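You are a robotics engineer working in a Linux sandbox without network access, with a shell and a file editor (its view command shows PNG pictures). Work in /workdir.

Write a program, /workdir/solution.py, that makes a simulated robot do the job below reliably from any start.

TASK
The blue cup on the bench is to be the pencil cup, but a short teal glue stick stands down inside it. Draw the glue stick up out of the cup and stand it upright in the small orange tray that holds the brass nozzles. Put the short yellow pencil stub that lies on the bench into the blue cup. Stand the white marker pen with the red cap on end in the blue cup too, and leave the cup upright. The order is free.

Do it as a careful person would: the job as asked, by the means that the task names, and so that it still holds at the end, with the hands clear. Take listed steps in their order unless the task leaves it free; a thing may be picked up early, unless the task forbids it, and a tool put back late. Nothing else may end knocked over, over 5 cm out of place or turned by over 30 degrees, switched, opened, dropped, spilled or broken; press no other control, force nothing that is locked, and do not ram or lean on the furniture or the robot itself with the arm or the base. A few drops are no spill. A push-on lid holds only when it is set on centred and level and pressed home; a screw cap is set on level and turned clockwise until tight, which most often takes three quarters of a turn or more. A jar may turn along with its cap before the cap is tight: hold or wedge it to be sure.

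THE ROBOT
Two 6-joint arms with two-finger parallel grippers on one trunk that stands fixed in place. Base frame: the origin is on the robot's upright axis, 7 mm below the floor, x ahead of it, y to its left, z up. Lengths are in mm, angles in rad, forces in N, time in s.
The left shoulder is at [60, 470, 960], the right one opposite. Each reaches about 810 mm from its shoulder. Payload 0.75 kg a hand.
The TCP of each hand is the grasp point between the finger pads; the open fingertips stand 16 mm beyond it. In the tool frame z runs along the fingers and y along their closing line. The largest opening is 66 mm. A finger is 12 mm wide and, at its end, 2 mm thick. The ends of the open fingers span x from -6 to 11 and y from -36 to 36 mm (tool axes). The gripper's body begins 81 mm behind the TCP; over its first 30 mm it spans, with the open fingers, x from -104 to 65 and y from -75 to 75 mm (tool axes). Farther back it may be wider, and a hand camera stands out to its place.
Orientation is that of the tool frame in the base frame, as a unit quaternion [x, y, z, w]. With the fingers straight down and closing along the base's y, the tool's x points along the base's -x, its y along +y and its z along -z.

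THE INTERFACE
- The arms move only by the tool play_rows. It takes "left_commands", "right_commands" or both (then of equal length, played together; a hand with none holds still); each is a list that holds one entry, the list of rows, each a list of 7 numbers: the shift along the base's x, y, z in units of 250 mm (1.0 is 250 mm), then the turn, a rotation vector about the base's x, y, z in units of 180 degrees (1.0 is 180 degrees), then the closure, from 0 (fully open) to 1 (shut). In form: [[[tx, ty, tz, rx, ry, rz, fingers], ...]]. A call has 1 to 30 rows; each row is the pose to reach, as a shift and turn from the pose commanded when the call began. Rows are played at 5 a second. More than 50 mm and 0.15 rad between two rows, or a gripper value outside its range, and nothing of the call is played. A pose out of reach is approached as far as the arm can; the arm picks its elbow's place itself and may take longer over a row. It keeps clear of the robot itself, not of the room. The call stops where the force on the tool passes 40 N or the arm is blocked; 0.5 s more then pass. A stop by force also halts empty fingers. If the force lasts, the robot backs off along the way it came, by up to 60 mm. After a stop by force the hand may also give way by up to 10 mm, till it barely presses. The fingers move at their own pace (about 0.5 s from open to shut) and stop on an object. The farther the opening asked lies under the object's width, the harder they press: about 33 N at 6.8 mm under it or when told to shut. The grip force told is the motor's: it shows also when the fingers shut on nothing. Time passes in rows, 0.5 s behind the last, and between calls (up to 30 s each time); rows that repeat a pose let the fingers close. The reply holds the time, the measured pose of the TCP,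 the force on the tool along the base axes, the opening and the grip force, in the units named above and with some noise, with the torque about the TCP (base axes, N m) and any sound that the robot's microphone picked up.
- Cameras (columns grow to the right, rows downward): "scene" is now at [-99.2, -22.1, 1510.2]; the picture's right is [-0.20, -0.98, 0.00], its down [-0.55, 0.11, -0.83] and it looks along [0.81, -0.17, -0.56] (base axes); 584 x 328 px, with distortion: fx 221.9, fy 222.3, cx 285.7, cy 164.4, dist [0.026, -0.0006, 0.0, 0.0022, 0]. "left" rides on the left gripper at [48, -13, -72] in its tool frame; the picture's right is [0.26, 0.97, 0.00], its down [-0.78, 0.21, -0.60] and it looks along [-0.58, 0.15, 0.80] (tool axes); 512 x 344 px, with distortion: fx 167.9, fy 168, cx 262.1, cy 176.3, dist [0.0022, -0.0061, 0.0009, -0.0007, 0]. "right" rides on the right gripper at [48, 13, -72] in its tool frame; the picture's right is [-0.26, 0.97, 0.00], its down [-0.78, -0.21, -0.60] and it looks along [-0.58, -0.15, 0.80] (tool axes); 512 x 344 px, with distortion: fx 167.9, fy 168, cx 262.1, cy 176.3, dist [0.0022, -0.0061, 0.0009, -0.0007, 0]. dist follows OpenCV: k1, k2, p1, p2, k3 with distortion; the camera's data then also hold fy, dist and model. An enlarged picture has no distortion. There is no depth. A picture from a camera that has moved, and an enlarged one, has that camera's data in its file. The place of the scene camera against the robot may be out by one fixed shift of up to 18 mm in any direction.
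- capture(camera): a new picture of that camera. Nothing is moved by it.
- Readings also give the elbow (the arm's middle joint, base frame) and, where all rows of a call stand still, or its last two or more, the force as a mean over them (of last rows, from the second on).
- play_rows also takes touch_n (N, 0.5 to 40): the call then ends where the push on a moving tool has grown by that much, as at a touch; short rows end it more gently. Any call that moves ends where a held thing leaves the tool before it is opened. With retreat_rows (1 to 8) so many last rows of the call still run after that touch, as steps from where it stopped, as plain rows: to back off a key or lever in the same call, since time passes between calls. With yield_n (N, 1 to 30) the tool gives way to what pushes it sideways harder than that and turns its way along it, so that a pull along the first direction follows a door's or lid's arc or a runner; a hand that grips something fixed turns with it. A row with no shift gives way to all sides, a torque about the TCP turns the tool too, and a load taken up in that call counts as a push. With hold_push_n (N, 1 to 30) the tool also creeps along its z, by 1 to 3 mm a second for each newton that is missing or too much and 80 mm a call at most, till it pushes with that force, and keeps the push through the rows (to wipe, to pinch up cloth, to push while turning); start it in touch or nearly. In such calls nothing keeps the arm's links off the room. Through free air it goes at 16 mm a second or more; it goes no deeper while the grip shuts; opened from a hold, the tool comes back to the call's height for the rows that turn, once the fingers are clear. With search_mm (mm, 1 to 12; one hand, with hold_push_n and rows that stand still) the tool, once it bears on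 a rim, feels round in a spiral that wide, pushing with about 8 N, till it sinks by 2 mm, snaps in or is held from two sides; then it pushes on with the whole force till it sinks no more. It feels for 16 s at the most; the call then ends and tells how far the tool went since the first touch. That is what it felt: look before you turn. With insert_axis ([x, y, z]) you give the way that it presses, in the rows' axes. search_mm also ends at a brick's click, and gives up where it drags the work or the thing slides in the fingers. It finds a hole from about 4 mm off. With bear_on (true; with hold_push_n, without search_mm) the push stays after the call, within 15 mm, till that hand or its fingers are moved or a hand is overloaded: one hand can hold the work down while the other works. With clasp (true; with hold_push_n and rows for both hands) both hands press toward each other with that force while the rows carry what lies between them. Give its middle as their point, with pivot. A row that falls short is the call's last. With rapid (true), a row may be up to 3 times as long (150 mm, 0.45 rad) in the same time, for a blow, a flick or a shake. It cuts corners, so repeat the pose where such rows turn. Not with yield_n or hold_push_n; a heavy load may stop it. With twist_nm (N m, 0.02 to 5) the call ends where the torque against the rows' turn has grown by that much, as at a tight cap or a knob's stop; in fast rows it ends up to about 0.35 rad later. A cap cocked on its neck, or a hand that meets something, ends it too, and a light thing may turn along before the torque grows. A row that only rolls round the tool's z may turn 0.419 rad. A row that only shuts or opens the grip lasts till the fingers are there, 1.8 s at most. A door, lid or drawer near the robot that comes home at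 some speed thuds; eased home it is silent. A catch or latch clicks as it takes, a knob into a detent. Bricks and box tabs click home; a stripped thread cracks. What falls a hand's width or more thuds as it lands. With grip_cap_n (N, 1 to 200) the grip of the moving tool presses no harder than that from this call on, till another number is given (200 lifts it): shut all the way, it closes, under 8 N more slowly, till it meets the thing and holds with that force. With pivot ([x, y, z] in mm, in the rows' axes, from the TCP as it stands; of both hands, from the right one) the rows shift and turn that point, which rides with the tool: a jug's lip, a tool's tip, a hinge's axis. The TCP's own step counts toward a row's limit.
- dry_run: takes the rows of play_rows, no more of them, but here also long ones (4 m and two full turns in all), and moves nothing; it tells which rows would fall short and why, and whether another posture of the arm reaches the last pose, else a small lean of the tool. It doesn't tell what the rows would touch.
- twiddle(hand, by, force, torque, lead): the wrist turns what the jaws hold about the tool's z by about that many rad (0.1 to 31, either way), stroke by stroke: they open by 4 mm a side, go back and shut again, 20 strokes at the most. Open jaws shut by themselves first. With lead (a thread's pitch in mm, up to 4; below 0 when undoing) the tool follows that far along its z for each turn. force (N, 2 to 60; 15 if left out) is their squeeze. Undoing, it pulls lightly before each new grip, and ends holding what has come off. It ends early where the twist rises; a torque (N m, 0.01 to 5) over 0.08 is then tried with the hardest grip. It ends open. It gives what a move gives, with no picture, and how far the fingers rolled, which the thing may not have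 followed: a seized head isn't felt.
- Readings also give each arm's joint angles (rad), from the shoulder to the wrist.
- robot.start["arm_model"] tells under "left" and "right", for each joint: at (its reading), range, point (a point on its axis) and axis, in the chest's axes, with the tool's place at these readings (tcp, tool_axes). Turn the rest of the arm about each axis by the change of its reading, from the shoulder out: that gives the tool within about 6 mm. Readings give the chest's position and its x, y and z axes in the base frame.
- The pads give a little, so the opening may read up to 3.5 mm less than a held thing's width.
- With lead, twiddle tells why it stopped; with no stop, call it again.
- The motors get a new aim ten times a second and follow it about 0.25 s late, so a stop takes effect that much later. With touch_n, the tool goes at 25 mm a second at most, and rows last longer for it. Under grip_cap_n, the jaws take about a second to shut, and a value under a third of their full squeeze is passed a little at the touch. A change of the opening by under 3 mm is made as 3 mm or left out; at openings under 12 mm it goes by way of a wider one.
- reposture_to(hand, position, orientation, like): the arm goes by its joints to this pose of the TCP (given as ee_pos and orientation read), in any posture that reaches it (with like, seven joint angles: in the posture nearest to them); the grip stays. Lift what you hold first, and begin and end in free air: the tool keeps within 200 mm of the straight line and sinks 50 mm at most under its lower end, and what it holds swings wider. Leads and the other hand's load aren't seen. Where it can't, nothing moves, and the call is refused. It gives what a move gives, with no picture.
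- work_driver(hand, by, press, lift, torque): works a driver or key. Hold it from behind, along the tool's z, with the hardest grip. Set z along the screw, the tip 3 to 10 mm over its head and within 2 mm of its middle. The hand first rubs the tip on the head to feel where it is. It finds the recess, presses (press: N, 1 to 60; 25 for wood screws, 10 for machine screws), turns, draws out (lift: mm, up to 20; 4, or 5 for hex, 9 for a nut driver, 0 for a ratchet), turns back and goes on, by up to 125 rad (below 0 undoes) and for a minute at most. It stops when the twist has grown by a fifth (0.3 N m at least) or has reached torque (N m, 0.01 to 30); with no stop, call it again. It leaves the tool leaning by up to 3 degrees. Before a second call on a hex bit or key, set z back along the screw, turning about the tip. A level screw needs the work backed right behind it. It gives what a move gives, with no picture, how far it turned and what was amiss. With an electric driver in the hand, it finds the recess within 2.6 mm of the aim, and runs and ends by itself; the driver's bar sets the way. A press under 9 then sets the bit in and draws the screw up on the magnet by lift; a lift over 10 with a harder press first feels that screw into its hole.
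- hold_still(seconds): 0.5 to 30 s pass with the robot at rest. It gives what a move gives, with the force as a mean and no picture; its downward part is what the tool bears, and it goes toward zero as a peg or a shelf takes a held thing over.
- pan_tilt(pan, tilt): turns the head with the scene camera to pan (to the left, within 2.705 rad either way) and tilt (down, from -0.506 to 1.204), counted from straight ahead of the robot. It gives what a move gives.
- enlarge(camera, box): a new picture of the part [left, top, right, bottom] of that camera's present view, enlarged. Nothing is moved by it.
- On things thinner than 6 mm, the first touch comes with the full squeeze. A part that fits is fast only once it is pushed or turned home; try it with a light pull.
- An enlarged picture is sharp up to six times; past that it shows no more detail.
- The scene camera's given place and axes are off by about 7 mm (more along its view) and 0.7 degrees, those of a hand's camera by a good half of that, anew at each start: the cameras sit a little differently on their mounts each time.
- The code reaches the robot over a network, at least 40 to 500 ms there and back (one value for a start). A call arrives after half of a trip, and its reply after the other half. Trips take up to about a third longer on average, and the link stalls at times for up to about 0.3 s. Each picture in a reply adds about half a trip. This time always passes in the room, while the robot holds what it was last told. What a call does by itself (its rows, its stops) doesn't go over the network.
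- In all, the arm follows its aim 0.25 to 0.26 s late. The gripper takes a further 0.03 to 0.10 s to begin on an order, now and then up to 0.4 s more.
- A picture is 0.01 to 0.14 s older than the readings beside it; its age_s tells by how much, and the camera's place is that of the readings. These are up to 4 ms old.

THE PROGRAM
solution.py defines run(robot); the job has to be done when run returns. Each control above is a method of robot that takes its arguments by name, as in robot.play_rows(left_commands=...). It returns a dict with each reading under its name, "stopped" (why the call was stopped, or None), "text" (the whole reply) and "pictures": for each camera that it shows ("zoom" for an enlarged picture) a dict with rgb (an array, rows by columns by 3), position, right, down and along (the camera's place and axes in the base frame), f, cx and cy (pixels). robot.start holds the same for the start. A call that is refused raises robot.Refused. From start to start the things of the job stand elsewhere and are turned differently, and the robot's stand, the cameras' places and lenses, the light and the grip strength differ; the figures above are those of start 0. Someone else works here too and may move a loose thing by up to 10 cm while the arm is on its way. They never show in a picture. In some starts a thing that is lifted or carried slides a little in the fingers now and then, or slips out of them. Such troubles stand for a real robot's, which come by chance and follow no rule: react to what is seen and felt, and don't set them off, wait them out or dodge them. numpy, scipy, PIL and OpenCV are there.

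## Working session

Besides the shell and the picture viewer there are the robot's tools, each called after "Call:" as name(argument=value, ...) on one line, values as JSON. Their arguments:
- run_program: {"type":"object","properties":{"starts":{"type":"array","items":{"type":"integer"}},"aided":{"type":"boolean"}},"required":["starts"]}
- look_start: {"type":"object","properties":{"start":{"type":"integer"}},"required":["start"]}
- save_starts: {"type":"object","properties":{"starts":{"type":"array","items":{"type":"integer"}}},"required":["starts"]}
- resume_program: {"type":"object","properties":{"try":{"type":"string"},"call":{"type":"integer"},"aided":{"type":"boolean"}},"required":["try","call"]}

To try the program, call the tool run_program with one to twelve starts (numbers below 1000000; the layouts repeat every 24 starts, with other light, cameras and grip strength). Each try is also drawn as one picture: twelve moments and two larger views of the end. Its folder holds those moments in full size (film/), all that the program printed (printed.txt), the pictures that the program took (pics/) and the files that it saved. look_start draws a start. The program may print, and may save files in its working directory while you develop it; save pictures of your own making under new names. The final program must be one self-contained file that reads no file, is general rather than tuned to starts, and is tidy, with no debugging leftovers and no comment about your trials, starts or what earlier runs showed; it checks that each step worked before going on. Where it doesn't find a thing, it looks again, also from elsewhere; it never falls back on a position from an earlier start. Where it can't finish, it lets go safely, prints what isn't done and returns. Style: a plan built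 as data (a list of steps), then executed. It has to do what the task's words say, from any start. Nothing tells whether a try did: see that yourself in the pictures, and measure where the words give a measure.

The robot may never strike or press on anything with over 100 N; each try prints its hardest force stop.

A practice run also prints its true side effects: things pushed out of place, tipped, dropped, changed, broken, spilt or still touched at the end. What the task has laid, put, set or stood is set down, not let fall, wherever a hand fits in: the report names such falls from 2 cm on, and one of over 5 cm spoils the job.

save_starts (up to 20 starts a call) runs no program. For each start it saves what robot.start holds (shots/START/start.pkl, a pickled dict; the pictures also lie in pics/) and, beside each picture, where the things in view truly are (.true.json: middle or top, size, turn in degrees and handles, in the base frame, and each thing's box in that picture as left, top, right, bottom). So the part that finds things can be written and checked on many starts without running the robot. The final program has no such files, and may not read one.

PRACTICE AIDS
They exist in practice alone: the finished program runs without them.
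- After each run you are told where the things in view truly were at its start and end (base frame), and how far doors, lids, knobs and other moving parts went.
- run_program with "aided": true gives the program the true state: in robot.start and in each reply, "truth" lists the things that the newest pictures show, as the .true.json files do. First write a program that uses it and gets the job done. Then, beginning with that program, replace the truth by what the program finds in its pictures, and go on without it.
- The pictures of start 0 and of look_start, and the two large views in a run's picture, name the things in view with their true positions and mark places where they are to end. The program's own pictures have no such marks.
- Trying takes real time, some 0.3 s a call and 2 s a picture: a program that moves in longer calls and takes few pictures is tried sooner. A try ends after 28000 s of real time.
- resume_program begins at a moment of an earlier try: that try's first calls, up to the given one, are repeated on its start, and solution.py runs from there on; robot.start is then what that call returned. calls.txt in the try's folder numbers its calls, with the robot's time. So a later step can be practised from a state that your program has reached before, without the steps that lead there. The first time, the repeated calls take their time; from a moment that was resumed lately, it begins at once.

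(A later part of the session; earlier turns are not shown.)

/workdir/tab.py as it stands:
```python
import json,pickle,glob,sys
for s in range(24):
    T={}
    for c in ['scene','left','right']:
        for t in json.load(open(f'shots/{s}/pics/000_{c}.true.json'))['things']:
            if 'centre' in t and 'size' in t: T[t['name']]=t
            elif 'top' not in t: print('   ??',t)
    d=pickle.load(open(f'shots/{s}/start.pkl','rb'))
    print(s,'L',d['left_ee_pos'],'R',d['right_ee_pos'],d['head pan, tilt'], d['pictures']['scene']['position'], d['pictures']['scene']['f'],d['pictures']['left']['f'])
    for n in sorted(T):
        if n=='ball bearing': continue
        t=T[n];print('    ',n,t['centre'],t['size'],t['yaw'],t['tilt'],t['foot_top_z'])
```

View /tmp/sheet0.png

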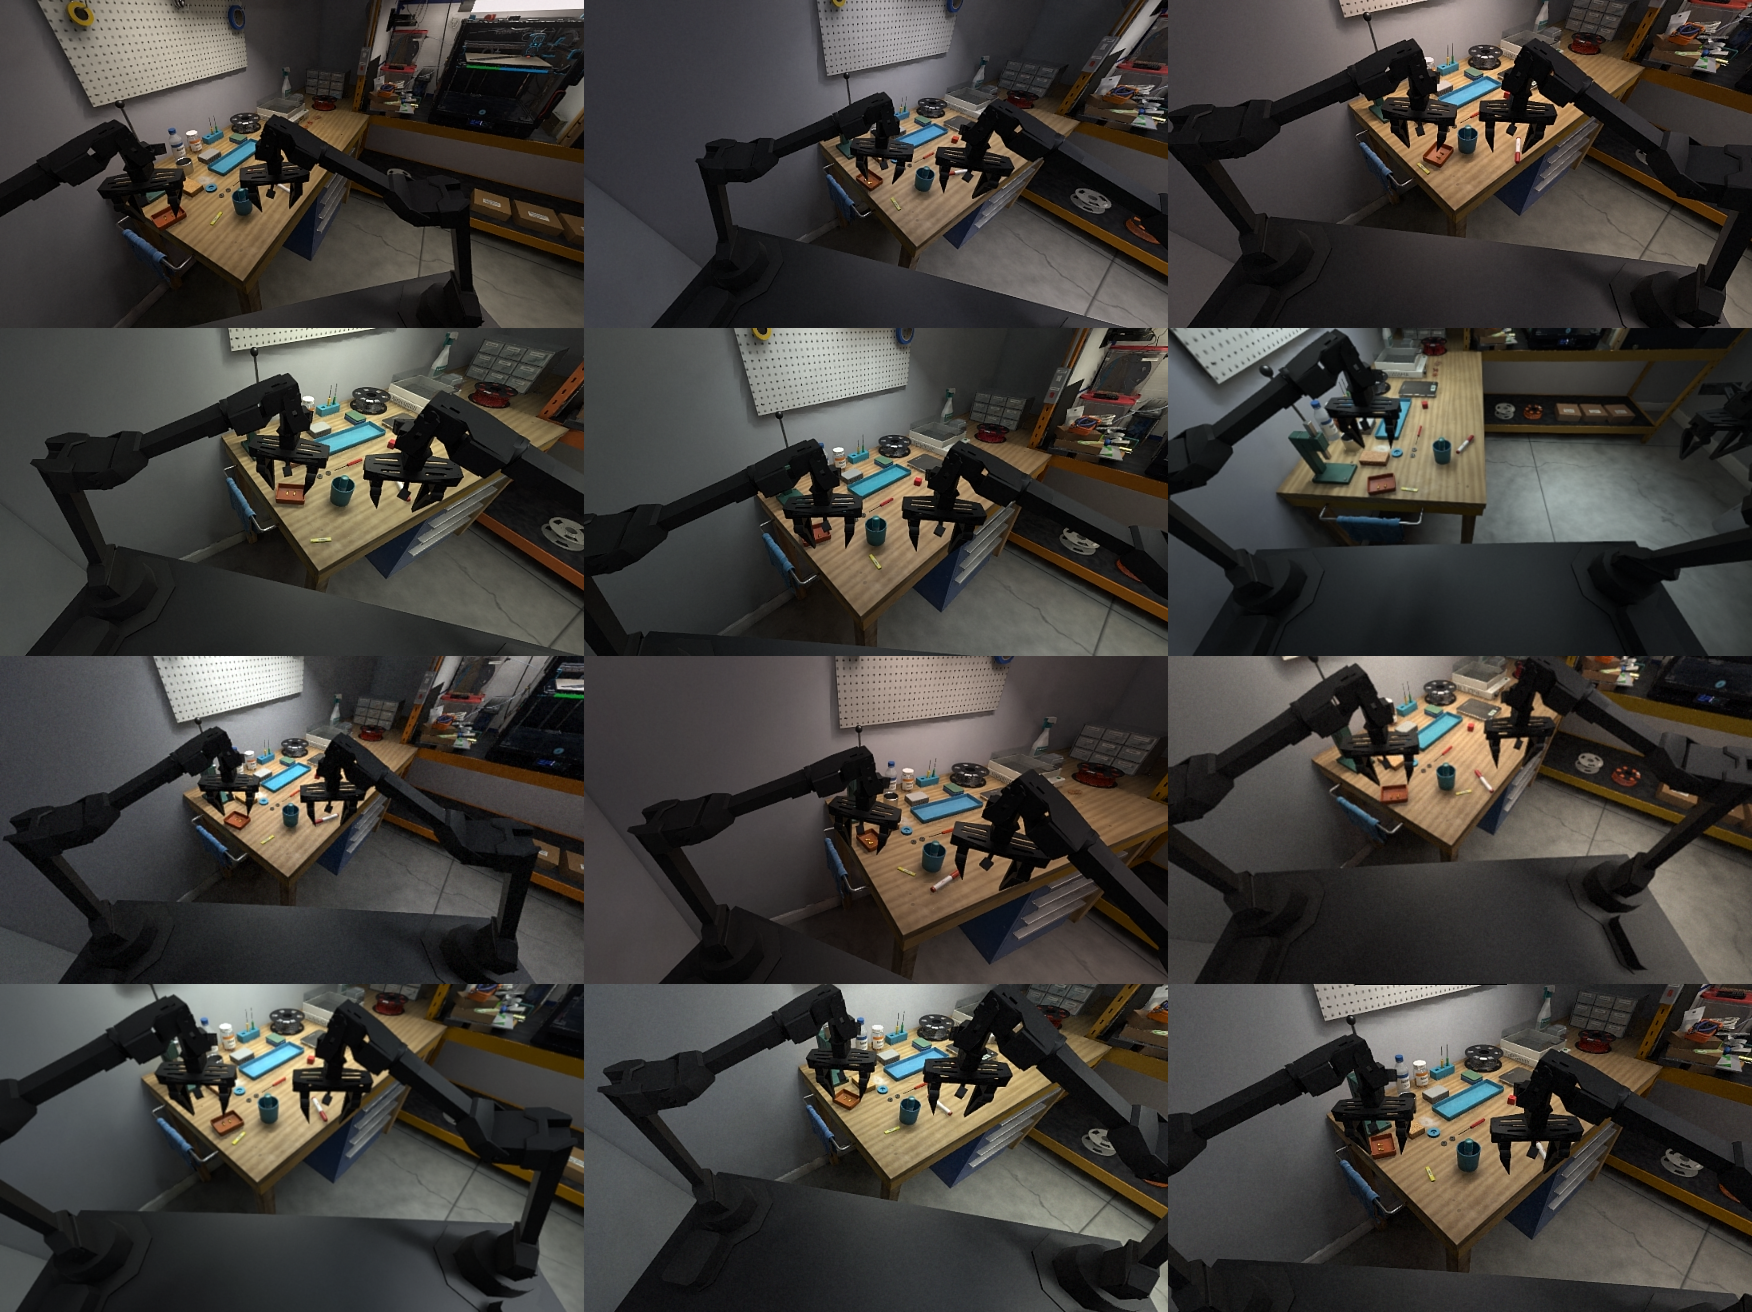

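View /tmp/sheet1.png

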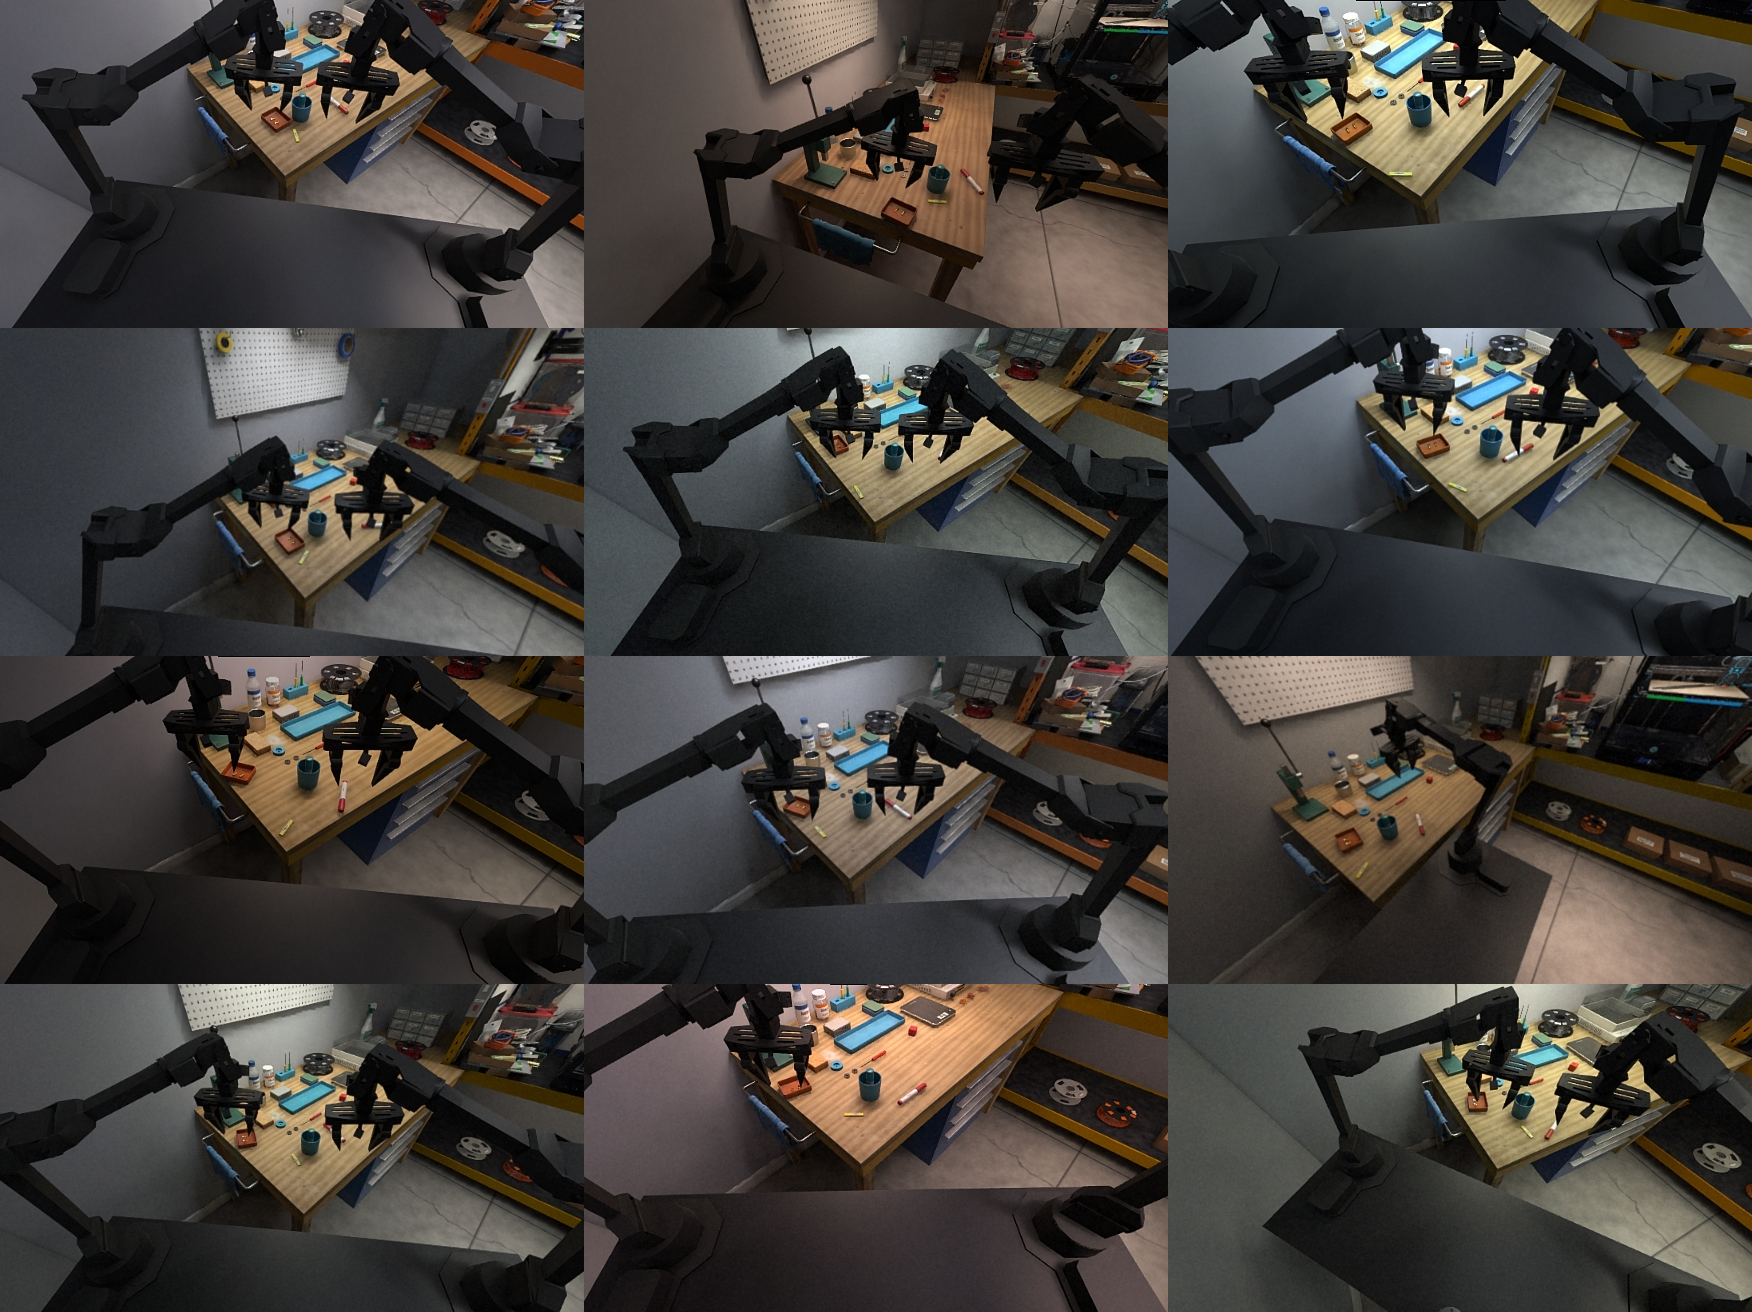

